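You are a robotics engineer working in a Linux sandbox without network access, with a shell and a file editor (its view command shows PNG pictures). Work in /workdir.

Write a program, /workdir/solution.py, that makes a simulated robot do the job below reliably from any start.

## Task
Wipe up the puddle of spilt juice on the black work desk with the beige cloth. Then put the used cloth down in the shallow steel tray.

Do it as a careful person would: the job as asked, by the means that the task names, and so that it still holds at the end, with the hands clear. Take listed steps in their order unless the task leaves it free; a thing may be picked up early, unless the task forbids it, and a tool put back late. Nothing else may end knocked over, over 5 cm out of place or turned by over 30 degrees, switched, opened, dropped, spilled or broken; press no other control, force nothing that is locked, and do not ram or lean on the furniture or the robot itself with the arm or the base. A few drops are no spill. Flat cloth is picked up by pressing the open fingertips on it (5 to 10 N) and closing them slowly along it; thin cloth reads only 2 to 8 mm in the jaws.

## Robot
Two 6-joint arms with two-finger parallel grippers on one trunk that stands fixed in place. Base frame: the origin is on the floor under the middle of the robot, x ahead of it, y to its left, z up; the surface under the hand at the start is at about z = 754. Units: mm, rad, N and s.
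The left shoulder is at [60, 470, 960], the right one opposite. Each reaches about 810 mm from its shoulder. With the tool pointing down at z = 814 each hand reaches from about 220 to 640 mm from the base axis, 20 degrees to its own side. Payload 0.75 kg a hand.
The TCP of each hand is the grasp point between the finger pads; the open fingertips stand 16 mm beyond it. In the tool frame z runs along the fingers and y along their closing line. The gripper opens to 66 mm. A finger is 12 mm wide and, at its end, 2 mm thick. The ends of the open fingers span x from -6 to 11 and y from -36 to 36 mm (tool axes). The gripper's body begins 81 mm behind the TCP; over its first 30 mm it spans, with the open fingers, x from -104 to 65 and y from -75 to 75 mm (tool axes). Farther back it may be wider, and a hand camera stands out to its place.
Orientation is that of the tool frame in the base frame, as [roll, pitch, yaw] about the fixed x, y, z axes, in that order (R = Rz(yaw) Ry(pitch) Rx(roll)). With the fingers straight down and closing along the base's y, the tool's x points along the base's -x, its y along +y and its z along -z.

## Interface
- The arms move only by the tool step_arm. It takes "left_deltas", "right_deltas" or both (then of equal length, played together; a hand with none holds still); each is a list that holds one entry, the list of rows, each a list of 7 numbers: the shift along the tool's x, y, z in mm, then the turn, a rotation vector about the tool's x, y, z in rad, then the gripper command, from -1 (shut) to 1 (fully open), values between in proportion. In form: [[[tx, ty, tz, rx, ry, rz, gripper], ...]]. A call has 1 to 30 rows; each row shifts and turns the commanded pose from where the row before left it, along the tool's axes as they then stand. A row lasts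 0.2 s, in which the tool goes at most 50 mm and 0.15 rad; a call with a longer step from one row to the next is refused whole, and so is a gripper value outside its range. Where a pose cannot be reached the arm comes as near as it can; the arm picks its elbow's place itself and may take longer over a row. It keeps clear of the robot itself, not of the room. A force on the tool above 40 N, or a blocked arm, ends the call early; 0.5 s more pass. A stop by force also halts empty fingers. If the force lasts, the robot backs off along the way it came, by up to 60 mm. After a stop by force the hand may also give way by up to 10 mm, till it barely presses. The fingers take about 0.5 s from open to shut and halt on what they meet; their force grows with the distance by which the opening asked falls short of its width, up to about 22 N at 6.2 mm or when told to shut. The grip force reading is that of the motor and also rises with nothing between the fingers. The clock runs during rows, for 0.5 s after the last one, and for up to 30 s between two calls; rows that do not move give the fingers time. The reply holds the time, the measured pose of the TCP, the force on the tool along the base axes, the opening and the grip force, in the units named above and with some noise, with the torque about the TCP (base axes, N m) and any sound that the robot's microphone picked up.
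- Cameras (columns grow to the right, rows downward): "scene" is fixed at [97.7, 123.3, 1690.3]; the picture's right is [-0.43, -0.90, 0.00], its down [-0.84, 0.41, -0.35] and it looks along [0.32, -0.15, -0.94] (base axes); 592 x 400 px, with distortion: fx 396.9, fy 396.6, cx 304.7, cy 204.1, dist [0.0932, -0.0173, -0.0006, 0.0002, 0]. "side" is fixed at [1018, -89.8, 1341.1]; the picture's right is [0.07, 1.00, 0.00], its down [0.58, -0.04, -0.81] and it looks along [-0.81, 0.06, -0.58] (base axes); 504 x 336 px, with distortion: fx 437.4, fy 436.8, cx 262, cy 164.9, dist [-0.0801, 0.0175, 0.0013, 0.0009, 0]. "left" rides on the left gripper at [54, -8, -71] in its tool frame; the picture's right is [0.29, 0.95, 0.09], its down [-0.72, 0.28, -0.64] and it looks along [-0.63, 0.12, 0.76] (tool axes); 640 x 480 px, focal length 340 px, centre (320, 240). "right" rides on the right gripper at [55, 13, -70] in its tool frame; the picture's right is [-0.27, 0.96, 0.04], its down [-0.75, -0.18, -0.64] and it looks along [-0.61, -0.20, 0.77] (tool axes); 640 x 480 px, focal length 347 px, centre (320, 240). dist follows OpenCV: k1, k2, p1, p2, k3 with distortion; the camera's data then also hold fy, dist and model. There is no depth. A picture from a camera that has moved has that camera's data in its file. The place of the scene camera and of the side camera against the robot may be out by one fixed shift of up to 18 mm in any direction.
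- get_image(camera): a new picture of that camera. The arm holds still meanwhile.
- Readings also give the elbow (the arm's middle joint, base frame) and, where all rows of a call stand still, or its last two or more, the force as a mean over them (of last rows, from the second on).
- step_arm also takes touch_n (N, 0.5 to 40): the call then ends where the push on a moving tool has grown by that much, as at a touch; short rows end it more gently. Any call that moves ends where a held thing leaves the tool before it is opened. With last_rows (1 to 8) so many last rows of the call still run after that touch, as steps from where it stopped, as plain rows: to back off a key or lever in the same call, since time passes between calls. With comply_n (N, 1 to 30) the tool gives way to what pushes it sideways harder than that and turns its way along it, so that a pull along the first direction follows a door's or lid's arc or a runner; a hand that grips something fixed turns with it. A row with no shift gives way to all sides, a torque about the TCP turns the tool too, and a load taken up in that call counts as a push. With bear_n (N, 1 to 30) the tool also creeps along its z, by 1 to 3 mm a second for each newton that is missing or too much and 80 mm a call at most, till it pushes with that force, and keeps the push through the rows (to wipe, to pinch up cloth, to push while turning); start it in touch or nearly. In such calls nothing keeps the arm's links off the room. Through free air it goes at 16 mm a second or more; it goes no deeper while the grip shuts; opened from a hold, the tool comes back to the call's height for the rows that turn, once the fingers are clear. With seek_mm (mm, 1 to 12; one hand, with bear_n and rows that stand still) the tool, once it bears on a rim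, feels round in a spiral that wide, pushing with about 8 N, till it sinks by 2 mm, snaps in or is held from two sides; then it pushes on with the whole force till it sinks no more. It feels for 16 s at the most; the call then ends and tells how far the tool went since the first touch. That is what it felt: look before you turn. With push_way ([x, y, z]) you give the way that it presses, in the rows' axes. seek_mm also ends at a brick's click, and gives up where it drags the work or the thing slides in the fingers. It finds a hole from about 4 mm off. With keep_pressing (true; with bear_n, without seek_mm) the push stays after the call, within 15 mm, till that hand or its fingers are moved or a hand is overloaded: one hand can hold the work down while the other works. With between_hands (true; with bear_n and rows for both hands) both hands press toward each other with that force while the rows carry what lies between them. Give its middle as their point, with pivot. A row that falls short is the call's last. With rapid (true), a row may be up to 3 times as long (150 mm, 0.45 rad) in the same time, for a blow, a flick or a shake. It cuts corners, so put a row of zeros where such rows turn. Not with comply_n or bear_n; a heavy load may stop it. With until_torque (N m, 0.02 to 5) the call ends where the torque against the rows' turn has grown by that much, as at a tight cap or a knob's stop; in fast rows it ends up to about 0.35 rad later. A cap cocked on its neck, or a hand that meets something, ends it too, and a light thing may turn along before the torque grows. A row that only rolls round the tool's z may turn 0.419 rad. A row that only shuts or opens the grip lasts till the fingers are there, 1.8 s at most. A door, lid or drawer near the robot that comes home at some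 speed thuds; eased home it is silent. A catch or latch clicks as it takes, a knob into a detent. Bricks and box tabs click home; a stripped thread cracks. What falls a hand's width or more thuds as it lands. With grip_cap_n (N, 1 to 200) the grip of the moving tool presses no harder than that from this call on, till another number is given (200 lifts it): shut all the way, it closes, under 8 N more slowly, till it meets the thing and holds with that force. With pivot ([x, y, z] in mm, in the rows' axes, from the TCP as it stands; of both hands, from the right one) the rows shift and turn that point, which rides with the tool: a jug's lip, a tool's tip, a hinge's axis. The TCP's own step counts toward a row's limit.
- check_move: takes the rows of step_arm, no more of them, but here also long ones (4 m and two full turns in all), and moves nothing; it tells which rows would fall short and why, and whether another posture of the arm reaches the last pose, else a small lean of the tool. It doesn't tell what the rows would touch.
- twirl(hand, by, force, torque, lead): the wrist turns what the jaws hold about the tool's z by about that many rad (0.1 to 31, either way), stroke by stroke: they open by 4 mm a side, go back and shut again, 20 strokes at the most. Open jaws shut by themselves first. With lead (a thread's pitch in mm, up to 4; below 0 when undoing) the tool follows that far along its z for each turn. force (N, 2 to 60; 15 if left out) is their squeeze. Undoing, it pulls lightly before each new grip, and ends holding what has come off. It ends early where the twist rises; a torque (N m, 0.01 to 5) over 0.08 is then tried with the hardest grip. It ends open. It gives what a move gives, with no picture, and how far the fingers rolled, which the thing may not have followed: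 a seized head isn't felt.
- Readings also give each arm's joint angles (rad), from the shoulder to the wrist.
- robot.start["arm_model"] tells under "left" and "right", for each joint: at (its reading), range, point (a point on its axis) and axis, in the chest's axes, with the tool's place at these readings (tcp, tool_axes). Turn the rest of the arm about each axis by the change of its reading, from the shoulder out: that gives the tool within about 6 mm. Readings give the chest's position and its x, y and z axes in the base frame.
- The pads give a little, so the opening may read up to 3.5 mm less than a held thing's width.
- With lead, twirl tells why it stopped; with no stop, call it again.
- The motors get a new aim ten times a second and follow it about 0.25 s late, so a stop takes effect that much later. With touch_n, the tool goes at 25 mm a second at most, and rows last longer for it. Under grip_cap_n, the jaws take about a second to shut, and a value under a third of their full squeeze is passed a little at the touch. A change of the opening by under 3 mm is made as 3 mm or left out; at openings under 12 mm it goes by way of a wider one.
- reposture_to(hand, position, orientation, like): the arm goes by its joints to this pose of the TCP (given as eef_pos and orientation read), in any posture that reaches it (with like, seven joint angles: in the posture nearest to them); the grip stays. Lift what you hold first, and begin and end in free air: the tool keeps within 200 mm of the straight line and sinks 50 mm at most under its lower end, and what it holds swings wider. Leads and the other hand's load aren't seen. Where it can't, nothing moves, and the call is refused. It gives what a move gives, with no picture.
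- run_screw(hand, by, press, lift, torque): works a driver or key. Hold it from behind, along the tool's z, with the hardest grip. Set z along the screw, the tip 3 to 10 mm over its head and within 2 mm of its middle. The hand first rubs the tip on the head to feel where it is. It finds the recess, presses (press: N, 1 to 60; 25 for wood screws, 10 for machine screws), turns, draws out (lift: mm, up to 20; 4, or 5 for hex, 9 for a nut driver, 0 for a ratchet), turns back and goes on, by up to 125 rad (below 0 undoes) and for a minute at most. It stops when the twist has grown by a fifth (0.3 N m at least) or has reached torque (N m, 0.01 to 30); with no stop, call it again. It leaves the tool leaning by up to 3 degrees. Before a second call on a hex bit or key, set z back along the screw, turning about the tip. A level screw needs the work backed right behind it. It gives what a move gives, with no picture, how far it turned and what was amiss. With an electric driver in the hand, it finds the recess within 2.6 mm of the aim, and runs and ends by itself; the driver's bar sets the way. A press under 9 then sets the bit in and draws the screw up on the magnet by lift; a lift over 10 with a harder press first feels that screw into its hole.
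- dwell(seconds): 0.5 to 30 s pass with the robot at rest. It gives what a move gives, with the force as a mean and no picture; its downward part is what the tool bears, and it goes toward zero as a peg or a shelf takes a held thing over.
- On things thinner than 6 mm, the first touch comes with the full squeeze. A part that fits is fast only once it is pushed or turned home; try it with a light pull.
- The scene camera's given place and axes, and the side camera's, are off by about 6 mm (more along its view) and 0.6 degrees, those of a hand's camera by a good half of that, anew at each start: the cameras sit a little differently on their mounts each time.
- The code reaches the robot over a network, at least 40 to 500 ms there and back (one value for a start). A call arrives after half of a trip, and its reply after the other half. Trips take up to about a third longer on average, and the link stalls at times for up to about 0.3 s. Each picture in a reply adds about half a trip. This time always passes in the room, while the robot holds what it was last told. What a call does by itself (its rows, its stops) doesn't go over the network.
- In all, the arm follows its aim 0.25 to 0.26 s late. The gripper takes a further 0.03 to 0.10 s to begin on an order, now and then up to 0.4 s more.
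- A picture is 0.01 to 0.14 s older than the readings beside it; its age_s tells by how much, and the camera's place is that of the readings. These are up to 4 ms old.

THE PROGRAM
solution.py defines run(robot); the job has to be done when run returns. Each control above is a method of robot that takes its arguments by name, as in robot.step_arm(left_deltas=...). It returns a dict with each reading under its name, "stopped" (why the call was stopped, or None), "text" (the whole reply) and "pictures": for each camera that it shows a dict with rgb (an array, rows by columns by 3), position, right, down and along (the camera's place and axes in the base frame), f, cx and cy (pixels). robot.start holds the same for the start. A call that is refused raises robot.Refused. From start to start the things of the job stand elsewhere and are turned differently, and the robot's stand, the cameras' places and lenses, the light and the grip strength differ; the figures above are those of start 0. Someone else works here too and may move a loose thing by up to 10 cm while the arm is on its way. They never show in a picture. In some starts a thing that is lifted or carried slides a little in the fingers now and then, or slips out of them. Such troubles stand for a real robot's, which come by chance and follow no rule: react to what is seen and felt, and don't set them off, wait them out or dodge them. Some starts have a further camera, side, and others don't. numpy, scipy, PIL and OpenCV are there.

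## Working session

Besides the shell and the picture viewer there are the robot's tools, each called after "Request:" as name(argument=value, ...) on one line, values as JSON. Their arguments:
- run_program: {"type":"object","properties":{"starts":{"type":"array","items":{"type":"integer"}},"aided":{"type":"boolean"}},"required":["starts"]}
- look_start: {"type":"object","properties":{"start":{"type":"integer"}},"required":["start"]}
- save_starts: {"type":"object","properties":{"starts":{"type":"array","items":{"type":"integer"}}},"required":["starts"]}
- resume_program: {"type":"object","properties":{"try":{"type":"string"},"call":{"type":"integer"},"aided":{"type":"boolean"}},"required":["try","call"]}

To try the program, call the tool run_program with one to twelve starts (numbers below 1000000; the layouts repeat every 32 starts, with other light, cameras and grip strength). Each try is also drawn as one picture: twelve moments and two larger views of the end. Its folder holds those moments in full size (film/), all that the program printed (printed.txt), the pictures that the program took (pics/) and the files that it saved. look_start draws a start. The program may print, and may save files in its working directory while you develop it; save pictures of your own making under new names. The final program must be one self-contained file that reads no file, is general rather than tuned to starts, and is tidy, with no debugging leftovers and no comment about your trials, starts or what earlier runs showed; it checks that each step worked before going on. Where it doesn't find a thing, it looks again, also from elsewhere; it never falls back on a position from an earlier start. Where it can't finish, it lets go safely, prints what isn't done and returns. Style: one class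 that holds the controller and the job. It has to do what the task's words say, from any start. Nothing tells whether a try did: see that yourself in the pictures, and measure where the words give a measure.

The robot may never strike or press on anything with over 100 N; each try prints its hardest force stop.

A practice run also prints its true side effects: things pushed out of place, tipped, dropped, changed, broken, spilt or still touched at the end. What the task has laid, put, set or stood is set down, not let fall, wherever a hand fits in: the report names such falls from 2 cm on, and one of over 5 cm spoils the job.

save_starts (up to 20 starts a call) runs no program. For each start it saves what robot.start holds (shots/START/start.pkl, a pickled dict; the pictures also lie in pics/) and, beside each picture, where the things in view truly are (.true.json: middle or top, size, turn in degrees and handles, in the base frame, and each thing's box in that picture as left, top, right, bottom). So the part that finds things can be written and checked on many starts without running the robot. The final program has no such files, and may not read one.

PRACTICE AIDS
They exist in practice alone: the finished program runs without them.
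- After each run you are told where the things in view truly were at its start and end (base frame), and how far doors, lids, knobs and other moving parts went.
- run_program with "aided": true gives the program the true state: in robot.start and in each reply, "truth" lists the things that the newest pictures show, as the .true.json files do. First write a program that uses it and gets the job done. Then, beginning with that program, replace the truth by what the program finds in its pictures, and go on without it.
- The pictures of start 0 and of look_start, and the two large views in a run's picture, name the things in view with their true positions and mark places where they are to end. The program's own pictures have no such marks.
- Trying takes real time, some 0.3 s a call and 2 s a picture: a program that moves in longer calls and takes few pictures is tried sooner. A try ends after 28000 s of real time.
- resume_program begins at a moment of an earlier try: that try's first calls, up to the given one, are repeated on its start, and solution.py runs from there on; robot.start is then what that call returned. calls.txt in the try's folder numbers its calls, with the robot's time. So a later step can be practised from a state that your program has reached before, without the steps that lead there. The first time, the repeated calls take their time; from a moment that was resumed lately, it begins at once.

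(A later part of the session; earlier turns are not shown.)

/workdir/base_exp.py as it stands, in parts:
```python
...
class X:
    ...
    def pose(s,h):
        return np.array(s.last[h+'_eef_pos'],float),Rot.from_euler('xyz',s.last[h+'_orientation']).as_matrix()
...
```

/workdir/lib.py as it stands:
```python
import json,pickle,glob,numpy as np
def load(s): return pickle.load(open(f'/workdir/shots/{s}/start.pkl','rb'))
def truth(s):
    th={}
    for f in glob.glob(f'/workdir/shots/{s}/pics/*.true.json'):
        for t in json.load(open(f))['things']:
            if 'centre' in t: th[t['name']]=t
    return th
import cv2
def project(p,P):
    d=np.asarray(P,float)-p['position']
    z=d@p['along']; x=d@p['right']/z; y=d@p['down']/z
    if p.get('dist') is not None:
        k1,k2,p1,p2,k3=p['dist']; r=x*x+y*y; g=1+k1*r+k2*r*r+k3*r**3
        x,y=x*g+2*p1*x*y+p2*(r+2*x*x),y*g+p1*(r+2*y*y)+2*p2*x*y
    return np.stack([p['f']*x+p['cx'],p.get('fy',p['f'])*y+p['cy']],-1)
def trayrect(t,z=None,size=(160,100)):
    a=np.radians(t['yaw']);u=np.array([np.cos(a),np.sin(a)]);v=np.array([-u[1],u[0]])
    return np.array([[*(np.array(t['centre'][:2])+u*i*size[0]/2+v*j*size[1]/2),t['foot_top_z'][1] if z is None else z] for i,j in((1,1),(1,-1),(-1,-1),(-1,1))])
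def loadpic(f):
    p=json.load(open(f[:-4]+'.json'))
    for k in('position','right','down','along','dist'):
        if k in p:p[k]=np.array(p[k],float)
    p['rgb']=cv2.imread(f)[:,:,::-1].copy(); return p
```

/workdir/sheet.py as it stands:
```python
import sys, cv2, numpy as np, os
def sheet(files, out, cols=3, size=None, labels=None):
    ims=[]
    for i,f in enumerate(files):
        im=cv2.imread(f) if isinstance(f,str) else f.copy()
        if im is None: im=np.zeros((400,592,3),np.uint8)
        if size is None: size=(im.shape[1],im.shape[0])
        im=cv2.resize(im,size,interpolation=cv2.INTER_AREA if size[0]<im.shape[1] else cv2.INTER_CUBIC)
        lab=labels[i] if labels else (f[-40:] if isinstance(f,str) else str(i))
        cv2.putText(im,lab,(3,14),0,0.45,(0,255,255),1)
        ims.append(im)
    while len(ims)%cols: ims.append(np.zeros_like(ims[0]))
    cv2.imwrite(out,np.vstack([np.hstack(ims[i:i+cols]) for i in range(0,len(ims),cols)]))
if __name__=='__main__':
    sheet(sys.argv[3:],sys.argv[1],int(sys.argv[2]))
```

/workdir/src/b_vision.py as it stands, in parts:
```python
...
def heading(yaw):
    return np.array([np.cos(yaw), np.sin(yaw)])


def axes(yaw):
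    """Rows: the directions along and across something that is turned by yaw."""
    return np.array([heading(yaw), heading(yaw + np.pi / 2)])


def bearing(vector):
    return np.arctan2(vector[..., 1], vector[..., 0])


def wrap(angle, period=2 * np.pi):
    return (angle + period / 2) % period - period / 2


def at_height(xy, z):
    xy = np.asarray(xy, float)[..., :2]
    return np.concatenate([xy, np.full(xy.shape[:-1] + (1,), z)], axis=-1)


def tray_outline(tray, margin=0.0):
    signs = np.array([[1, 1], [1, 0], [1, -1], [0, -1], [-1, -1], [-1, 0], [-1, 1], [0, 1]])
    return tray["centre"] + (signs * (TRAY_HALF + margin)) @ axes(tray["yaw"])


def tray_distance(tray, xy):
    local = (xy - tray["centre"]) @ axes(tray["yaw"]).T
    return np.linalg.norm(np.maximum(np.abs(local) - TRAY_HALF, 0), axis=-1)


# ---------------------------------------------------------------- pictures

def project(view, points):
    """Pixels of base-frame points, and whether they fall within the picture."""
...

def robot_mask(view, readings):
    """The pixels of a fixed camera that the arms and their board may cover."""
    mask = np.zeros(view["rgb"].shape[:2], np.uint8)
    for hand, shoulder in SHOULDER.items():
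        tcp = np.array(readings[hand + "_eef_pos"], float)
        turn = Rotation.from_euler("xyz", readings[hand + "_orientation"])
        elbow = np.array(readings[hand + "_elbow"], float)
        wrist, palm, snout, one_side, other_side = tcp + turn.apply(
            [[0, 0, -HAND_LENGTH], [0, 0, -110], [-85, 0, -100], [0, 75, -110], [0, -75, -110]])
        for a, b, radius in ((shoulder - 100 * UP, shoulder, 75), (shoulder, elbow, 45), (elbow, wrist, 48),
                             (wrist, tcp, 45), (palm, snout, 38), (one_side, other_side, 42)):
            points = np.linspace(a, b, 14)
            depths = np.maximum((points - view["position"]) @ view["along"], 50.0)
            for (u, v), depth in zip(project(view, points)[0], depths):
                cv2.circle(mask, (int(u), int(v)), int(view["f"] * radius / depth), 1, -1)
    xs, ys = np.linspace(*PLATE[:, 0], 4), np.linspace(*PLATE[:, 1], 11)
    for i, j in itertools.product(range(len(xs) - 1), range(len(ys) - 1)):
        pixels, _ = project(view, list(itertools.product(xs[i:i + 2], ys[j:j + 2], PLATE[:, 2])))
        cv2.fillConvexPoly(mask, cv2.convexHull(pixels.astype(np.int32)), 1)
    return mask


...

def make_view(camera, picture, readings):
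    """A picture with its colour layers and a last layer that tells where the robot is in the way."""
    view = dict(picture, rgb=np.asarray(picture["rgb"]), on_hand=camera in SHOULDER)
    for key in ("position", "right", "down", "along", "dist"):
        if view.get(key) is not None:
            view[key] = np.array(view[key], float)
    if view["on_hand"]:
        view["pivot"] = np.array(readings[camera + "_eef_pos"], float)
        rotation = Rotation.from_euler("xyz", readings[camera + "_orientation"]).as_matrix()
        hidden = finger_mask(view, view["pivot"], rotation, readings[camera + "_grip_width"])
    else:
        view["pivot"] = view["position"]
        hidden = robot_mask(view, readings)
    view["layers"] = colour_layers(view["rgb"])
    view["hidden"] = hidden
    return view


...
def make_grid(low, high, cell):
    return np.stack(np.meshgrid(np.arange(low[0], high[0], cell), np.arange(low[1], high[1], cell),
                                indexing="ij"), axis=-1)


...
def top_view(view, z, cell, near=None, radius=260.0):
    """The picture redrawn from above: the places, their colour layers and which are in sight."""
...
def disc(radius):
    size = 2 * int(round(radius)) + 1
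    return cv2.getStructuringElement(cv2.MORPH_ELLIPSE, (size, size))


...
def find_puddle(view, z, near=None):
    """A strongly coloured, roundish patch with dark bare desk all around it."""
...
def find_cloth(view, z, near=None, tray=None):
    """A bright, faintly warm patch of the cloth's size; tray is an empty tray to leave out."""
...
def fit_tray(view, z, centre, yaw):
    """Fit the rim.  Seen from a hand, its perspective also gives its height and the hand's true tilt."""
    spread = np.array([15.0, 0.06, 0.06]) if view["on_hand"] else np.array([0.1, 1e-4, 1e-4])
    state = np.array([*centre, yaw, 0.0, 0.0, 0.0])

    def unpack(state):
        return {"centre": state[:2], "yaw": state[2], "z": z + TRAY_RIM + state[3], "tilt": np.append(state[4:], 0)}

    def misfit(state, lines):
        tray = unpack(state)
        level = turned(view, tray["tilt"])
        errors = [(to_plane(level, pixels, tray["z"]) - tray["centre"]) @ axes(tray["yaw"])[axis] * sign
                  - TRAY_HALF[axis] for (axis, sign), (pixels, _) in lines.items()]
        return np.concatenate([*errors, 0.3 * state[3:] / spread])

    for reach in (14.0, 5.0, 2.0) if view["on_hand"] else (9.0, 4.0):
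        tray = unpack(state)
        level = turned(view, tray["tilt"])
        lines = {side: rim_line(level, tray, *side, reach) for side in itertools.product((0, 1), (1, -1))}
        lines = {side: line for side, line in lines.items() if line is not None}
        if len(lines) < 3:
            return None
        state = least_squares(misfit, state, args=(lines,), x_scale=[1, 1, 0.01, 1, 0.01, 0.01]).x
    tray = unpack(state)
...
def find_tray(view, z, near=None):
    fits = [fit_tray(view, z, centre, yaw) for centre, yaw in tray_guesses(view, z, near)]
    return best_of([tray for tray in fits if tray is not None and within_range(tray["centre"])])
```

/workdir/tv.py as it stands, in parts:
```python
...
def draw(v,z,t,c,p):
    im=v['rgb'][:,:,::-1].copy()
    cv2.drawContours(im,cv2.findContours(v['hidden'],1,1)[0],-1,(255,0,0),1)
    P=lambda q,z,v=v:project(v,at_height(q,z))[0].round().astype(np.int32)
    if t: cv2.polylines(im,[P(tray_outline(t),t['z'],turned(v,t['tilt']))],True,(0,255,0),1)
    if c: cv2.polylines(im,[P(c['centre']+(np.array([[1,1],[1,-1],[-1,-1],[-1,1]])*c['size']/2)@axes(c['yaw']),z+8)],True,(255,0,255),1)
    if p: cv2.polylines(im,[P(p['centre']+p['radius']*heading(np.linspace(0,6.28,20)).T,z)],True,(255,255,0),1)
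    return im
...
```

```bash
cd /workdir && cat > src/a_head.py <<'EOF'
"""Wipe up the spilt juice with the cloth, then put the cloth down in the steel tray.

Lengths are in mm and angles in rad.  Things are located on a map made with the scene
camera; close looks with the hand cameras tie that map to each arm's own readings.
A pose is (x, y, z, yaw, bank, lean).  With bank and lean at zero the fingers point straight
down and close across the direction yaw, so that pinched cloth forms a ridge along it; lean
swings the fingertips forward along that direction, and bank swings them to its left.
"""
import itertools

import cv2
import numpy as np
from scipy import ndimage
from scipy.optimize import least_squares
from scipy.spatial.transform import Rotation

# The robot.
SHOULDER = {"left": np.array([60.0, 470.0, 960.0]), "right": np.array([60.0, -470.0, 960.0])}
OTHER = {"left": "right", "right": "left"}
LINK = 303.0                    # upper arm and forearm, each
HAND_LENGTH = 200.0             # wrist to TCP
TIP = 16.0                      # TCP to fingertips
EASY_REACH = 660.0              # shoulder to TCP, level, with the hand leaning a little
PLATE = np.array([[-260.0, -605.0, 785.0], [178.0, 605.0, 835.0]])  # the board the arms stand on
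HAND_HULL = np.array([[65, 25, -66], [65, -25, -66], [-104, 25, -81], [-104, -25, -81],
                      [35, 75, -81], [35, -75, -81], [-35, 75, -81], [-35, -75, -81],
                      [0, 105, -115], [0, -105, -115], [0, 30, -40], [0, -30, -40]], float)
FINGERS_DOWN = Rotation.from_rotvec([0.0, np.pi, 0.0])
UP = np.array([0.0, 0.0, 1.0])
OPEN, AJAR, SHUT = 1.0, 0.2, -1.0
FAST, STEADY, SLOW = 45.0, 30.0, 15.0   # mm a row

# The things.
DESK_GUESS = 750.0              # only the plane of the map; the hands see and feel the true height
TRAY_HALF = np.array([79.0, 49.0])
TRAY_RIM = 17.0
CLOTH_THICKNESS = 8.0
CLOTH_HALF = np.array([100.0, 70.0])    # of the held cloth, spread on the desk

# The job.
CARRY_HEIGHT = 145.0
RELEASE_HEIGHT = 55.0
STROKE = 50.0                   # to either side of the puddle's middle
EOF
python3 - <<'EOF'
s=open('/workdir/src/b_vision.py').read()
a=s.index('# ---------------------------------------------------------------- pictures')
kin='''def tool_turn(pose):
    return Rotation.from_euler("ZXY", pose[..., 3:] * [1, 1, -1]) * FINGERS_DOWN


def read_pose(readings, hand):
    turn = Rotation.from_euler("xyz", readings[hand + "_orientation"]) * FINGERS_DOWN.inv()
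    return np.append(readings[hand + "_eef_pos"], turn.as_euler("ZXY") * [1, 1, -1])


def shifted(pose, along=0.0, across=0.0, up=0.0):
    """The pose moved along its yaw, across it and upward."""
    result = np.array(pose, float)
    cos, sin = np.cos(result[..., 3]), np.sin(result[..., 3])
    result[..., 0] += along * cos - across * sin
    result[..., 1] += along * sin + across * cos
    result[..., 2] += up
    return result


def distance_from(hand, place):
    return np.linalg.norm(place[..., :2] - SHOULDER[hand][:2], axis=-1)


def to_polar(hand, pose):
    """The pose as the arm has it: distance and bearing from the shoulder, and yaw against that bearing."""
    swing = bearing(pose[..., :2] - SHOULDER[hand][:2])
    result = np.array(pose, float)
    result[..., 0], result[..., 1], result[..., 3] = distance_from(hand, pose), swing, wrap(pose[..., 3] - swing)
    return result


def from_polar(hand, polar):
    result = np.array(polar, float)
    result[..., 3] += result[..., 1]
    result[..., :2] = SHOULDER[hand][:2] + result[..., :1] * heading(result[..., 1])
    return result


def path(hand, start, end, pace):
    """The poses from start (left out) to end, one for each row, on a way that swings about the shoulder."""
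    start, end = to_polar(hand, start), to_polar(hand, end)
    fine = from_polar(hand, np.linspace(start, end, 21))
    turns = tool_turn(fine)
    rows = 20 * max(np.linalg.norm(np.diff(fine[:, :3], axis=0), axis=1).max() / pace,
                    (turns[:-1].inv() * turns[1:]).magnitude().max() / 0.135)
    return from_polar(hand, np.linspace(start, end, int(rows) + 2)[1:])


def elbow_and_wrist(hand, pose):
    wrist = pose[..., :3] - HAND_LENGTH * tool_turn(pose).apply(UP)
    chord = wrist - SHOULDER[hand]
    span = np.linalg.norm(chord, axis=-1, keepdims=True)
    normal = UP - chord * chord[..., 2:] / span ** 2
    rise = np.sqrt(np.maximum(LINK ** 2 - span ** 2 / 4, 0))
    return wrist - chord / 2 + rise * normal / np.linalg.norm(normal, axis=-1, keepdims=True), wrist


def plate_distance(points):
    return np.linalg.norm(points - np.clip(points, *PLATE), axis=-1)


def strain(hand, poses, desk):
    """For each pose, how awkward it is: infinite if out of reach or too near the desk or the board."""
    turns = tool_turn(poses).as_matrix()
    elbow, wrist = elbow_and_wrist(hand, poses)
    span = np.linalg.norm(wrist - SHOULDER[hand], axis=1)
    sideways = at_height(heading(bearing(wrist - SHOULDER[hand]) + np.pi / 2), 0.0)
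    bend = (np.cross(wrist - elbow, turns[:, :, 2]) * sideways).sum(axis=1) / LINK
    hull = poses[:, None, :3] + HAND_HULL @ turns.transpose(0, 2, 1)
    twist = np.abs(to_polar(hand, poses)[:, 3])
    possible = (span < 2 * LINK - 14) & (distance_from(hand, wrist) > 150) & (bend > 0.2) & (twist < 2.5) \\
        & (hull[..., 2].min(axis=1) > desk + 18) & (plate_distance(hull).min(axis=1) > 18)
    return np.where(possible, (np.maximum(span - 530, 0) / 35) ** 2 + 0.1 * twist ** 2, np.inf)


def poses_at(place, z, yaws, banks=(0.0,), leans=(0.0,)):
    return np.array([[*place, z, *angles] for angles in itertools.product(yaws, banks, leans)])


def arm_spheres(hand, pose, holding=False):
    """Centres and radii of spheres that together hold the arm, and the cloth if it hangs from the hand."""
    shoulder, tcp = SHOULDER[hand], pose[:3]
    elbow, wrist = elbow_and_wrist(hand, pose)
    palm, snout, one_side, other_side = tcp + tool_turn(pose).apply(
        [[40, 0, -100], [-85, 0, -100], [0, 70, -110], [0, -70, -110]])
    rods = [(shoulder - 100 * UP, shoulder, 75), (shoulder, elbow, 50), (elbow, wrist, 48),
            (wrist, tcp, 45), (palm, snout, 38), (one_side, other_side, 40)]
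    if holding:
        rods.append((shifted(pose, -60, up=-35)[:3], shifted(pose, 60, up=-35)[:3], 58))
    return np.concatenate([np.linspace(a, b, 12) for a, b, _ in rods]), np.repeat([rod[2] for rod in rods], 12)


def hidden_share(eye, places, centres, radii):
    """The share of the places that the spheres hide from the eye."""
    rays = (places - eye) / np.linalg.norm(places - eye, axis=1, keepdims=True)
    miss = ((centres - eye) ** 2).sum(axis=1) - (rays @ (centres - eye).T) ** 2
    return (miss < radii ** 2).any(axis=1).mean()


'''
s=s[:a]+kin+s[a:]
s=s.replace("    return np.array([np.cos(yaw), np.sin(yaw)])\n","    return np.stack([np.cos(yaw), np.sin(yaw)], axis=-1)\n")
a=s.index('def robot_mask');b=s.index("    xs, ys = np.linspace(*PLATE")
s=s[:a]+'''def robot_mask(view, readings, holder):
    """The pixels of a fixed camera that the arms, their board and a held cloth may cover."""
    mask = np.zeros(view["rgb"].shape[:2], np.uint8)
    for hand in SHOULDER:
        centres, radii = arm_spheres(hand, read_pose(readings, hand), hand == holder)
        sizes = view["f"] * radii / np.maximum((centres - view["position"]) @ view["along"], 50.0)
        for (u, v), size in zip(project(view, centres)[0], sizes):
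            cv2.circle(mask, (int(u), int(v)), int(size), 1, -1)
'''+s[b:]
s=s.replace("def make_view(camera, picture, readings):","def make_view(camera, picture, readings, holder=None):").replace("hidden = robot_mask(view, readings)","hidden = robot_mask(view, readings, holder)")
s=s.replace('''def tray_outline(tray, margin=0.0):
    signs = np.array([[1, 1], [1, 0], [1, -1], [0, -1], [-1, -1], [-1, 0], [-1, 1], [0, 1]])
    return tray["centre"] + (signs * (TRAY_HALF + margin)) @ axes(tray["yaw"])
''','''def tray_outline(tray, margin=0.0):
    signs = np.array([[1, 1], [1, 0], [1, -1], [0, -1], [-1, -1], [-1, 0], [-1, 1], [0, 1]])
    return tray["centre"] + (signs * (TRAY_HALF + margin)) @ axes(tray["yaw"])


def circle(centre, radius):
    return centre + radius * heading(np.arange(8) * np.pi / 4)
''')
s=s.replace("np.array([15.0, 0.06, 0.06])","np.array([15.0, 0.02, 0.02])").replace("(14.0, 5.0, 2.0) if","(26.0, 8.0, 3.0) if")
open('/workdir/src/b_vision.py','w').write(s)
EOF
sed -i "s/p\['radius'\]\*heading(np.linspace(0,6.28,20)).T/p['radius']*heading(np.linspace(0,6.28,20))/" tv.py
cat > t5.py <<'EOF'
from tv import *
from lib import loadpic
import glob
fs=sorted(glob.glob('runs/005_start0/pics/*scene.png'))+sorted(glob.glob('runs/004_start0/pics/*scene.png'))
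d=load(0)
p=find_puddle(make_view('scene',d['pictures']['scene'],d),750.)
ims=[];labs=[]
for f in fs:
    v=make_view('scene',loadpic(f),d)
    g,l,seen=top_view(v,750.,2.5,p['centre'],130)
    px=project(v,at_height(g,750))[0].astype(np.float32)
    rgb=cv2.remap(v['rgb'],px,None,1)[:,:,::-1]
    w=cv2.GaussianBlur(l[...,1],(0,0),2.5)
    ims.append(np.vstack([np.clip(rgb*2.,0,255).astype(np.uint8),cv2.applyColorMap(np.clip((w+0.1)/0.5*255,0,255).astype(np.uint8),cv2.COLORMAP_JET)]));labs.append(f[5:8]+f[-14:-10])
sheet(ims,'view/a.png',9,(200,400),labs)
EOF
python3 t5.py
```

```text
(no output)
```

View /workdir/view/a.png

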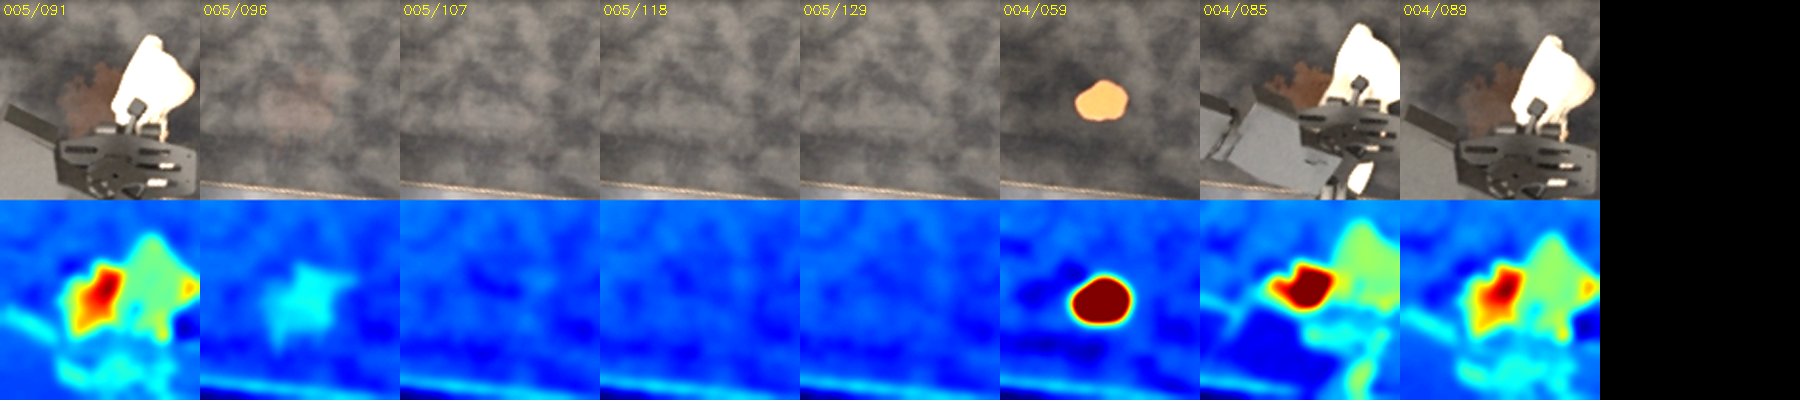

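```bash
cd /workdir && cat >> src/b_vision.py <<'EOF'


def find_stain(view, z, puddle, bare):
    """Juice that is left around the puddle's place; its radius is 0 if the desk is clean there."""
    cell = 2.5
    grid, layers, seen = top_view(view, z, cell, puddle["centre"], 150.0)
    distance = np.linalg.norm(grid - puddle["centre"], axis=-1)
    usable = seen & bare(grid)
    inner, outer = distance < puddle["radius"] + 65, usable & (distance > puddle["radius"] + 45)
    if seen[distance < puddle["radius"] + 15].mean() < 0.85 or outer.sum() < 500:
        return None
    weight = usable.astype(np.float32)
    warmth = cv2.GaussianBlur(layers[..., 1] * weight, (0, 0), 2.5) / (cv2.GaussianBlur(weight, (0, 0), 2.5) + 1e-6)
    warmth -= np.median(warmth[outer])
    stained = inner & usable & (warmth > max(0.05, 5 * np.median(np.abs(warmth[outer]))))
    if stained.sum() * cell ** 2 < 120:
        return {"centre": puddle["centre"], "radius": 0.0}
    centre, radius = cv2.minEnclosingCircle(grid[stained].astype(np.float32))
    return {"centre": np.array(centre), "radius": radius}


def bare_desk(view, z, puddle):
    """A function that tells which places are free desk, dark and plain like that around the puddle."""
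    cell = 5.0
    grid, layers, seen = top_view(view, z, cell, puddle["centre"], 600.0)
    light, warmth = layers[..., 0], cv2.GaussianBlur(layers[..., 1], (0, 0), 1.0)
    distance = np.linalg.norm(grid - puddle["centre"], axis=-1) - puddle["radius"]
    around = (distance > 10) & (distance < 50)
    taken = (light > np.median(light[around]) + 0.55) | (warmth > np.median(warmth[around]) + 0.12)
    free = (seen & (cv2.dilate(taken.astype(np.uint8), disc(2)) == 0)) | (distance < 25)

    def is_free(places):
        index = np.clip(np.round((places - grid[0, 0]) / cell).astype(int), 0, min(free.shape) - 1)
        return free[index[..., 0], index[..., 1]]

    return is_free
EOF
cat > src/c_job.py <<'EOF'


# ---------------------------------------------------------------- the robot at work

class SpillWiper:
    """Drives both arms, and does the job with them."""

    def __init__(self, robot):
        self.robot = robot
        self.readings = robot.start
        self.fixed_cameras = ["scene"] + ["side"] * ("side" in robot.start["pictures"])
        self.aim = {hand: read_pose(robot.start, hand) for hand in SHOULDER}
        self.jaws = {hand: OPEN for hand in SHOULDER}
        self.holder = None          # the hand that holds the cloth
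        self.grip_lean = 0.0        # the lean at which it was pinched
        self.grip_shift = 0.0       # how far its middle lies ahead of the fingers
        self.desk = DESK_GUESS
        self.ties = []              # (hand, place on the map, the hand's reading of it less that place)
        self.puddle = self.stain = self.cloth = self.tray = self.bare = None
        self.wiped = self.in_tray = False

    # ---- moving

    def rows(self, hand, poses):
        """The rows that take the hand's aim through these poses."""
        chain = np.vstack([self.aim[hand], poses])
        turns = tool_turn(chain)
        back = turns[:-1].inv()
        self.aim[hand] = chain[-1]
        return np.column_stack([back.apply(np.diff(chain[:, :3], axis=0)), (back * turns[1:]).as_rotvec(),
                                np.full(len(poses), self.jaws[hand])])

    def send(self, rows):
        """Play each hand's rows; False if they were cut short or the cloth has left the fingers."""
        for first in range(0, max(map(len, rows.values())), 30):
            self.readings = self.robot.step_arm(
                **{hand + "_deltas": [own[first:first + 30].tolist()] for hand, own in rows.items()})
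            lost = self.holder is not None and self.readings[self.holder + "_grip_width"] < 1.2
            if lost:
                print("The cloth has slipped out of the fingers.")
                self.holder = None
            if self.readings["stopped"] or lost:
                self.aim.update({hand: read_pose(self.readings, hand) for hand in rows})
                return False
        return True

    def move(self, hand, *poses, pace=SLOW):
        """Go through the poses; False if the cloth was lost on the way."""
        holder = self.holder
        ways = [path(hand, start, end, pace) for start, end in zip((self.aim[hand], *poses), poses)]
        way = np.vstack(ways)
        for _ in range(2):
            if self.send({hand: self.rows(hand, way)}):
                return True
            if self.holder != holder:
                return False
            ahead = min(np.linalg.norm(way[:, :3] - self.aim[hand][:3], axis=1).argmin() + 1, len(way) - 1)
            way = np.vstack([path(hand, self.aim[hand], way[ahead], SLOW), way[ahead + 1:]])
        raise RuntimeError(f"the {hand} arm was stopped: {self.readings['stopped']}")

    def aloft(self, pose):
        return shifted(pose, up=max(self.desk + CARRY_HEIGHT - pose[2], 0))

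    def rise(self, hand):
        pose = self.aloft(self.aim[hand])
        return pose[2] < self.aim[hand][2] + 25 or self.move(hand, pose, pace=SLOW + 5)

    def travel(self, hand, pose):
        """Bring the hand over the pose, high enough to clear all that lies on the desk."""
        return self.rise(hand) and self.move(hand, self.aloft(pose), pace=STEADY if hand == self.holder else FAST)

    def lower(self, hand, pose):
        """Come down to the pose; the last stretch makes up for what the soft joints fall short by."""
        if not (self.travel(hand, pose) and self.move(hand, shifted(pose, up=25), pace=SLOW + 5)):
            return False
        lag = read_pose(self.readings, hand) - self.aim[hand]
        return self.move(hand, pose - np.append(lag[:3], wrap(lag[3:])), pace=10.0)

    def press(self, hand, force):
        """Go on down in small steps till the desk pushes back with about that force."""
        step = np.clip(5.0 * (distance_from(hand, self.aim[hand]) / 500) ** 2, 2.5, 6.0)
        friction = self.readings[hand + "_wrist_force"][2]
        free_lag = self.readings[hand + "_eef_pos"][2] - self.aim[hand][2]
        while self.readings[hand + "_eef_pos"][2] > self.desk - 15:
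            if not self.move(hand, shifted(self.aim[hand], up=-step)):
                return False
            give = self.readings[hand + "_eef_pos"][2] - self.aim[hand][2] - free_lag
            if give > 4 * step or (give > step / 2 and self.readings[hand + "_wrist_force"][2] - friction > force):
                return True
        raise RuntimeError(f"the {hand} hand felt no desk under it")

    def work_jaws(self, hand, opening, steps):
        rows = np.zeros((steps + 1, 7))
        rows[:, 6] = np.append(np.linspace(self.jaws[hand], opening, steps + 1)[1:], opening)
        self.jaws[hand] = opening
        self.send({hand: rows})

    def park(self, swing=0.0):
        """Draw the empty hands in, high up by their shoulders; swing turns the arms toward each other."""
        ways = {}
        for hand, shoulder in SHOULDER.items():
            pose = from_polar(hand, [220.0, -np.sign(shoulder[1]) * swing, 1020.0, 0.0, 0.0, 0.0])
            if hand != self.holder and np.linalg.norm(pose[:3] - self.aim[hand][:3]) > 30:
                self.rise(hand)
                ways[hand] = path(hand, self.aim[hand], pose, FAST)
        if ways:
            length = max(map(len, ways.values()))
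            self.send({hand: self.rows(hand, np.pad(way, ((0, length - len(way)), (0, 0)), "edge"))
                       for hand, way in ways.items()})

    def choose(self, hand, poses, cost, purpose):
        cost = cost + strain(hand, poses, self.desk)
        if not np.isfinite(cost).any():
            raise RuntimeError(f"the {hand} hand has no pose to {purpose}")
        return poses[cost.argmin()]

    # ---- seeing

    def look(self, camera):
        return make_view(camera, self.robot.get_image(camera=camera)["pictures"][camera], self.readings, self.holder)

    def offset(self, hand, place):
        """What to add to a place on the map to get the hand's reading of it."""
        total, weights = np.zeros(2), 1 / 12.0 ** 2
        for owner, where, offset in self.ties:
            weight = 1 / (3.0 ** 2 + (0.015 * np.linalg.norm(place - where)) ** 2 + 6.0 ** 2 * (owner != hand))
            total, weights = total + weight * offset, weights + weight
        return total / weights

    def for_hand(self, hand, place):
        return place + self.offset(hand, place)

    def viewpoints(self):
        """Offers one camera after another for a search, and moves the arms between them."""
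        for swing in (0.0, 1.7):
            self.park(swing)
            yield from self.fixed_cameras
        for swing in (1.3, 0.6, -0.1, -0.8):
            self.park(swing)
            yield from (hand for hand in SHOULDER if hand != self.holder)

    def locate(self, name, find):
        """Search for a thing with find(view, z) till it is seen, and give it as it lies on the map."""
        for camera in self.viewpoints():
            on_hand = camera in SHOULDER
            thing = find(self.look(camera), self.desk if on_hand else DESK_GUESS)
            if thing is not None:
                if on_hand:
                    thing["centre"] = thing["centre"] - self.offset(camera, thing["centre"])
                self.park()
                return thing
        raise RuntimeError(f"the {name} is nowhere to be seen")

    def crowding(self, hand, poses, half):
        """For each pose, the share of the rectangle around it that isn't free desk."""
        local = np.array(list(itertools.product(np.linspace(-1, 1, 9), repeat=2))) * half
        places = (poses[:, :2] - self.offset(hand, self.puddle["centre"]))[:, None] \
            + local[:, :1] * heading(poses[:, 3:4]) + local[:, 1:] * heading(poses[:, 3:4] + np.pi / 2)
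        return (~self.bare(places) | (tray_distance(self.tray, places) < 15)).mean(axis=1)

    def stand_aside(self, places):
        """Hold the cloth over free desk where the arm hides the fewest of these places from the scene camera."""
        hand, eye = self.holder, np.array(self.robot.start["pictures"]["scene"]["position"])
        now = to_polar(hand, self.aloft(self.aim[hand]))
        poses = from_polar(hand, [[distance, now[1] + swing, *now[2:]] for distance in range(260, 620, 40)
                                  for swing in np.arange(-1.4, 1.5, 0.14)])
        hidden = [hidden_share(eye, at_height(places, DESK_GUESS), *arm_spheres(hand, pose, True)) for pose in poses]
        others = arm_spheres(OTHER[hand], self.aim[OTHER[hand]])[0]
        gap = np.linalg.norm(poses[:, None, :2] - others[:, :2], axis=-1).min(axis=1)
        cost = 20 * np.array(hidden) + 2 * self.crowding(hand, poses, CLOTH_HALF) \
            + np.linalg.norm(poses[:, :2] - self.aim[hand][:2], axis=1) / 300 \
            + np.where((gap < 260) | (plate_distance(poses[:, :3] - 70 * UP) < 90), np.inf, 0)
        return self.travel(hand, self.choose(hand, poses, cost, "stand aside"))

    def hand_for(self, place, preferred):
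        near = distance_from(preferred, place) < max(EASY_REACH, distance_from(OTHER[preferred], place))
        return preferred if near else OTHER[preferred]

    def tie(self, hand, thing, seen):
        """Keep how the hand's camera places a thing against the map, unless the thing has been moved."""
        if seen is not None and np.linalg.norm(seen["centre"] - self.for_hand(hand, thing["centre"])) < 40:
            self.ties.append((hand, thing["centre"], seen["centre"] - thing["centre"]))

    def survey(self):
        """Make the map, then check the tray and the puddle from close by with the hands that will work there."""
        self.tray = self.locate("tray", find_tray)
        self.puddle = self.stain = self.locate("puddle", find_puddle)
        self.cloth = self.locate("cloth", lambda view, z: find_cloth(view, z, tray=self.tray))
        self.bare = bare_desk(self.look("scene"), DESK_GUESS, self.puddle)
        wiper = self.hand_for(self.puddle["centre"], self.picker())
        placer = self.hand_for(self.tray["centre"], wiper)

        self.lower(placer, shifted(self.tray_pose(placer), along=-20, up=20))
        rim = fit_tray(self.look(placer), self.desk, self.tray["centre"], self.tray["yaw"])
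        self.tie(placer, self.tray, rim)
        if rim is not None:
            self.desk = np.clip(rim["z"] - TRAY_RIM, DESK_GUESS - 12, DESK_GUESS + 15)
        if placer != wiper:
            self.park()

        poses = poses_at(self.for_hand(wiper, self.puddle["centre"]), self.desk + 65, np.arange(-3.1, 3.1, 0.2),
                         leans=np.arange(0.0, 0.8, 0.05))
        self.lower(wiper, self.choose(wiper, shifted(poses, along=-30), (poses[:, 5] / 0.3) ** 2, "see the puddle"))
        self.tie(wiper, self.puddle, find_puddle(self.look(wiper), self.desk, self.puddle["centre"]))

    # ---- the steps of the job

    def picker(self):
        """The hand to take the cloth: the one that needs it next, if that one gets to it."""
        goal = (self.tray if self.wiped else self.puddle)["centre"]
        return self.hand_for(self.cloth["centre"], min(SHOULDER, key=lambda hand: distance_from(hand, goal)))

    def pick_up(self):
        """Pinch the cloth in its middle, so that it hangs as a narrow ridge."""
        if self.cloth is None:
            self.cloth = self.locate("cloth", lambda view, z: find_cloth(view, z, tray=self.tray))
        hand = self.picker()
        cloth, self.cloth = self.cloth, None
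        middle = self.for_hand(hand, cloth["centre"])
        poses = poses_at(middle, self.desk + 22, cloth["yaw"] + np.radians(np.arange(0, 360, 5)),
                         leans=np.arange(0.0, 0.8, 0.05))
        poses = np.vstack([shifted(poses, along=-back) for back in (0, 10, 20, 30, 45)])
        askew = poses[:, 3] - cloth["yaw"]
        cost = (wrap(askew, np.pi / 2) / 0.25) ** 2 + 1.5 * np.sin(askew) ** 2 + (poses[:, 5] / 0.35) ** 2 \
            + (np.linalg.norm(poses[:, :2] - middle, axis=1) / 14) ** 2
        pose = self.choose(hand, poses, cost, "pinch the cloth")
        self.jaws[hand] = OPEN
        self.lower(hand, shifted(pose, up=30))
        self.look(hand)
        self.press(hand, 7.0)
        self.work_jaws(hand, SHUT, 8)
        if self.readings[hand + "_grip_width"] > 1.2:
            self.holder, self.grip_lean, self.grip_shift = hand, pose[5], (middle - pose[:2]) @ heading(pose[3])
        self.rise(hand)

    def wipe(self):
        """Rub the cloth to and fro over the juice, then look whether any is left."""
        hand, middle = self.holder, self.for_hand(self.holder, self.stain["centre"])
        poses = poses_at(middle, self.desk + 22, np.arange(-3.1, 3.1, 0.1), leans=np.arange(0.0, 0.8, 0.05))
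        poses = np.vstack([shifted(poses, along=along) for along in (0, -15, 15, -30, 30)])
        cost = (np.linalg.norm(poses[:, :2] - middle, axis=1) / 20) ** 2 + (poses[:, 5] / 0.35) ** 2 \
            + 15 * self.crowding(hand, poses, CLOTH_HALF + [0, STROKE]) \
            + sum(strain(hand, shifted(poses, along, across), self.desk) / 4
                  for along in (-15, 15) for across in (-STROKE, STROKE))
        pose = self.choose(hand, poses, cost, "wipe")
        if not (self.lower(hand, shifted(pose, across=-STROKE, up=20)) and self.press(hand, 5.0)):
            return
        centre = shifted(self.aim[hand], across=STROKE)
        ends = [shifted(centre, lane, STROKE * (-1) ** count) for count, lane in enumerate((0, 15, 15, 0, -15, -15, 0))]
        if self.move(hand, *ends, centre) and self.stand_aside(
                np.vstack([circle(self.puddle["centre"], self.puddle["radius"] + 40), tray_outline(self.tray, 20)])):
            self.stain = self.locate("wiped place", lambda view, z: find_stain(view, z, self.puddle, self.bare))
            self.wiped = self.stain["radius"] == 0

    def let_go(self, pose):
        """Set the cloth down at the pose, open the fingers a little and draw them out of it."""
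        hand = self.holder
        if not self.lower(hand, pose):
            return False
        self.holder = None
        self.work_jaws(hand, AJAR, 5)
        self.rise(hand)
        return True

    def lay_down(self, taker=None):
        """Lay the cloth on free desk; if there is a taker, where that hand can pinch it."""
        hand = self.holder
        spots = make_grid(self.puddle["centre"] - 350, self.puddle["centre"] + 350, 25.0).reshape(-1, 2)
        spots = spots[self.bare(spots) & (distance_from(hand, spots) < 720)
                      & (distance_from(taker or hand, spots) < EASY_REACH - 25)]
        if len(spots) == 0:
            raise RuntimeError("there is no free place on the desk for the cloth")
        poses = np.vstack([poses_at(self.for_hand(hand, spot), self.desk + 34,
                                    bearing(spot - SHOULDER[taker or hand][:2]) + np.array([0, np.pi]),
                                    leans=np.arange(0.0, 0.8, 0.15)) for spot in spots])
        cost = 30 * self.crowding(hand, poses, CLOTH_HALF + 15) + (poses[:, 5] / 0.35) ** 2 \
            + (np.maximum(distance_from(taker or hand, poses) - 500, 0) / 60) ** 2 \
            + np.linalg.norm(poses[:, :2] - self.puddle["centre"], axis=1) / 400
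        self.let_go(self.choose(hand, poses, cost, "lay the cloth down"))

    def tray_pose(self, hand):
        """The pose in which the cloth's ridge lies along the middle of the tray."""
        poses = poses_at(self.for_hand(hand, self.tray["centre"]), self.desk + RELEASE_HEIGHT,
                         self.tray["yaw"] + np.add.outer([0, np.pi], np.arange(-0.4, 0.41, 0.05)).ravel(),
                         np.arange(-0.8, 0.81, 0.08), np.arange(0.0, 0.9, 0.06))
        poses = shifted(poses, along=-self.grip_shift)
        cost = (wrap(poses[:, 3] - self.tray["yaw"], np.pi) / 0.1) ** 2 + (poses[:, 4] / 0.35) ** 2 \
            + (poses[:, 5] / 0.35) ** 2
        return self.choose(hand, poses, cost, "reach the tray")

    def put_in_tray(self):
        """Set the cloth down in the tray, draw the hand away and look whether it lies there."""
        hand = self.holder
        if not self.stand_aside(tray_outline(self.tray, 20)):
            return
        self.tray = self.locate("tray", lambda view, z: find_tray(view, z, self.tray["centre"]))
        if self.hand_for(self.tray["centre"], hand) == hand and self.let_go(self.tray_pose(hand)):
            self.park()
            self.look("scene")
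            self.in_tray = True

    def do_job(self):
        self.survey()
        for _ in range(20):
            goal = (self.tray if self.wiped else self.puddle)["centre"]
            if self.holder is None:
                self.pick_up()
            elif self.hand_for(goal, self.holder) != self.holder:
                self.lay_down(OTHER[self.holder])
            elif not self.wiped:
                self.wipe()
            else:
                self.put_in_tray()
            if self.in_tray:
                return
        raise RuntimeError("too many steps had to be done over")

    def run(self):
        try:
            self.do_job()
            print("The juice is wiped up and the cloth lies in the tray.")
        except (RuntimeError, self.robot.Refused) as trouble:
            print(f"Not done: {'' if self.wiped else 'wiping up the juice and '}putting the cloth in the tray,"
                  f" because {trouble}.")
            self.give_up()

    def give_up(self):
        """Put the cloth down on the desk and draw the hands away."""
        try:
            if self.holder is not None:
                self.lay_down()
            self.park()
        except (RuntimeError, self.robot.Refused) as trouble:
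            print(f"The hands stay where they are, because {trouble}.")


def run(robot):
    SpillWiper(robot).run()
EOF
cat > src/z_dev.py <<'EOF'


# ================================================================ development only
import pickle as _pickle, time as _time, traceback as _tb
np.set_printoptions(precision=2, suppress=True, linewidth=200)
_LOG = []
def _log(*a): _LOG.append(" ".join(str(x) for x in a))
def _short(r):
    if isinstance(r, dict): return {k: (np.round(v, 2).tolist() if not isinstance(v, (bool, np.bool_)) else bool(v)) for k, v in r.items() if np.size(v) < 8}
    if isinstance(r, np.ndarray): return r.round(2).tolist() if r.size < 8 else f"<{r.shape}>"
    return "<f>" if callable(r) else r

class _Spy:
    def __init__(s, robot):
        s.r = robot; s.start = robot.start; s.Refused = robot.Refused; s.n = 0; s.job = None; s.truth = None
    def step_arm(s, **kw):
        l = s.r.step_arm(**kw); s.n += 1
        for h in SHOULDER:
            if h + "_deltas" in kw:
                p = read_pose(l, h); e = p - s.job.aim[h]
                _log(f"    #{s.n} t={l['t']} {h[0]} {p[:3].round(1).tolist()} {np.degrees(p[3:]).round().tolist()} e={e[:3].round(1).tolist()} F={l[h+'_wrist_force']} w={l[h+'_grip_width']}" + (f" STOP {l['stopped']}" if l['stopped'] else ""))
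        if l["stopped"] or "sound" in l: _log("      ", l["text"][:400].replace("\n", " | "), l.get("sound"))
        return l
    def get_image(s, camera):
        r = s.r.get_image(camera=camera); s.n += 1
        s.truth = r.get("truth")
        return r

class _Dev(SpillWiper):
    views = []; stack = []
    def look(self, camera):
        v = SpillWiper.look(self, camera)
        tag = f"{self.robot.n:03d}_{camera}_{'-'.join(self.stack)}"
        tr = {t["name"]: t for t in self.robot.truth or [] if "centre" in t and ("cloth" in t["name"] or "tray" in t["name"])}
        _log(f"    #{self.robot.n} look {camera}", *[f"{k[-5:]}={t['centre']}" + (f" top={t['top_z']} c={np.array(t['corners']).astype(int).tolist()} open={t.get('lies_open')}" if 'corners' in t else f" yaw={t['yaw']}") for k, t in tr.items()])
        d = {k: x for k, x in v.items() if k not in ("layers", "hidden", "rgb")}
        d["png"] = cv2.imencode(".png", v["rgb"][:, :, ::-1])[1]
        self.views.append(dict(tag=tag, camera=camera, picture=d, readings={k: x for k, x in self.readings.items() if k.startswith(("left", "right", "t"))and k != "text"},
                               holder=self.holder, truth=tr, desk=self.desk, tray=self.tray, puddle=self.puddle, cloth=self.cloth or getattr(self, "_cloth", None), ties=list(self.ties)))
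        return v
    def snap(self, *cams):
        for c in cams:
            if c in SHOULDER or c in self.fixed_cameras:
                self.stack.append("snap"); self.look(c); self.stack.pop()

def _wrap(name):
    f = getattr(SpillWiper, name)
    def g(self, *a, **k):
        self.stack.append(name)
        if name in ("survey", "pick_up", "wipe", "lay_down", "put_in_tray"): _log(f"{name} t={self.readings['t']} cpu={_time.process_time():.1f}")
        if name == "pick_up" and self.cloth: self._cloth = self.cloth
        try:
            r = f(self, *a, **k)
            if name == "locate" and a[0] == "cloth": self._cloth = r
            if _SNAP:
                if name == "travel" and self.holder and "stand_aside" not in self.stack: self.snap("side", *((self.holder, "scene") if "put_in_tray" in self.stack else ()))
                if name == "stand_aside" and "wipe" in self.stack and self.holder: self.snap("side", self.holder)
                if name == "lower" and "let_go" in self.stack: self.snap("side")
                if name == "press": self.snap("side")
                if name in ("put_in_tray", "lay_down"): self.snap("side")
        finally: self.stack.pop()
        if name not in ("travel", "lower", "press", "stand_aside", "let_go"):
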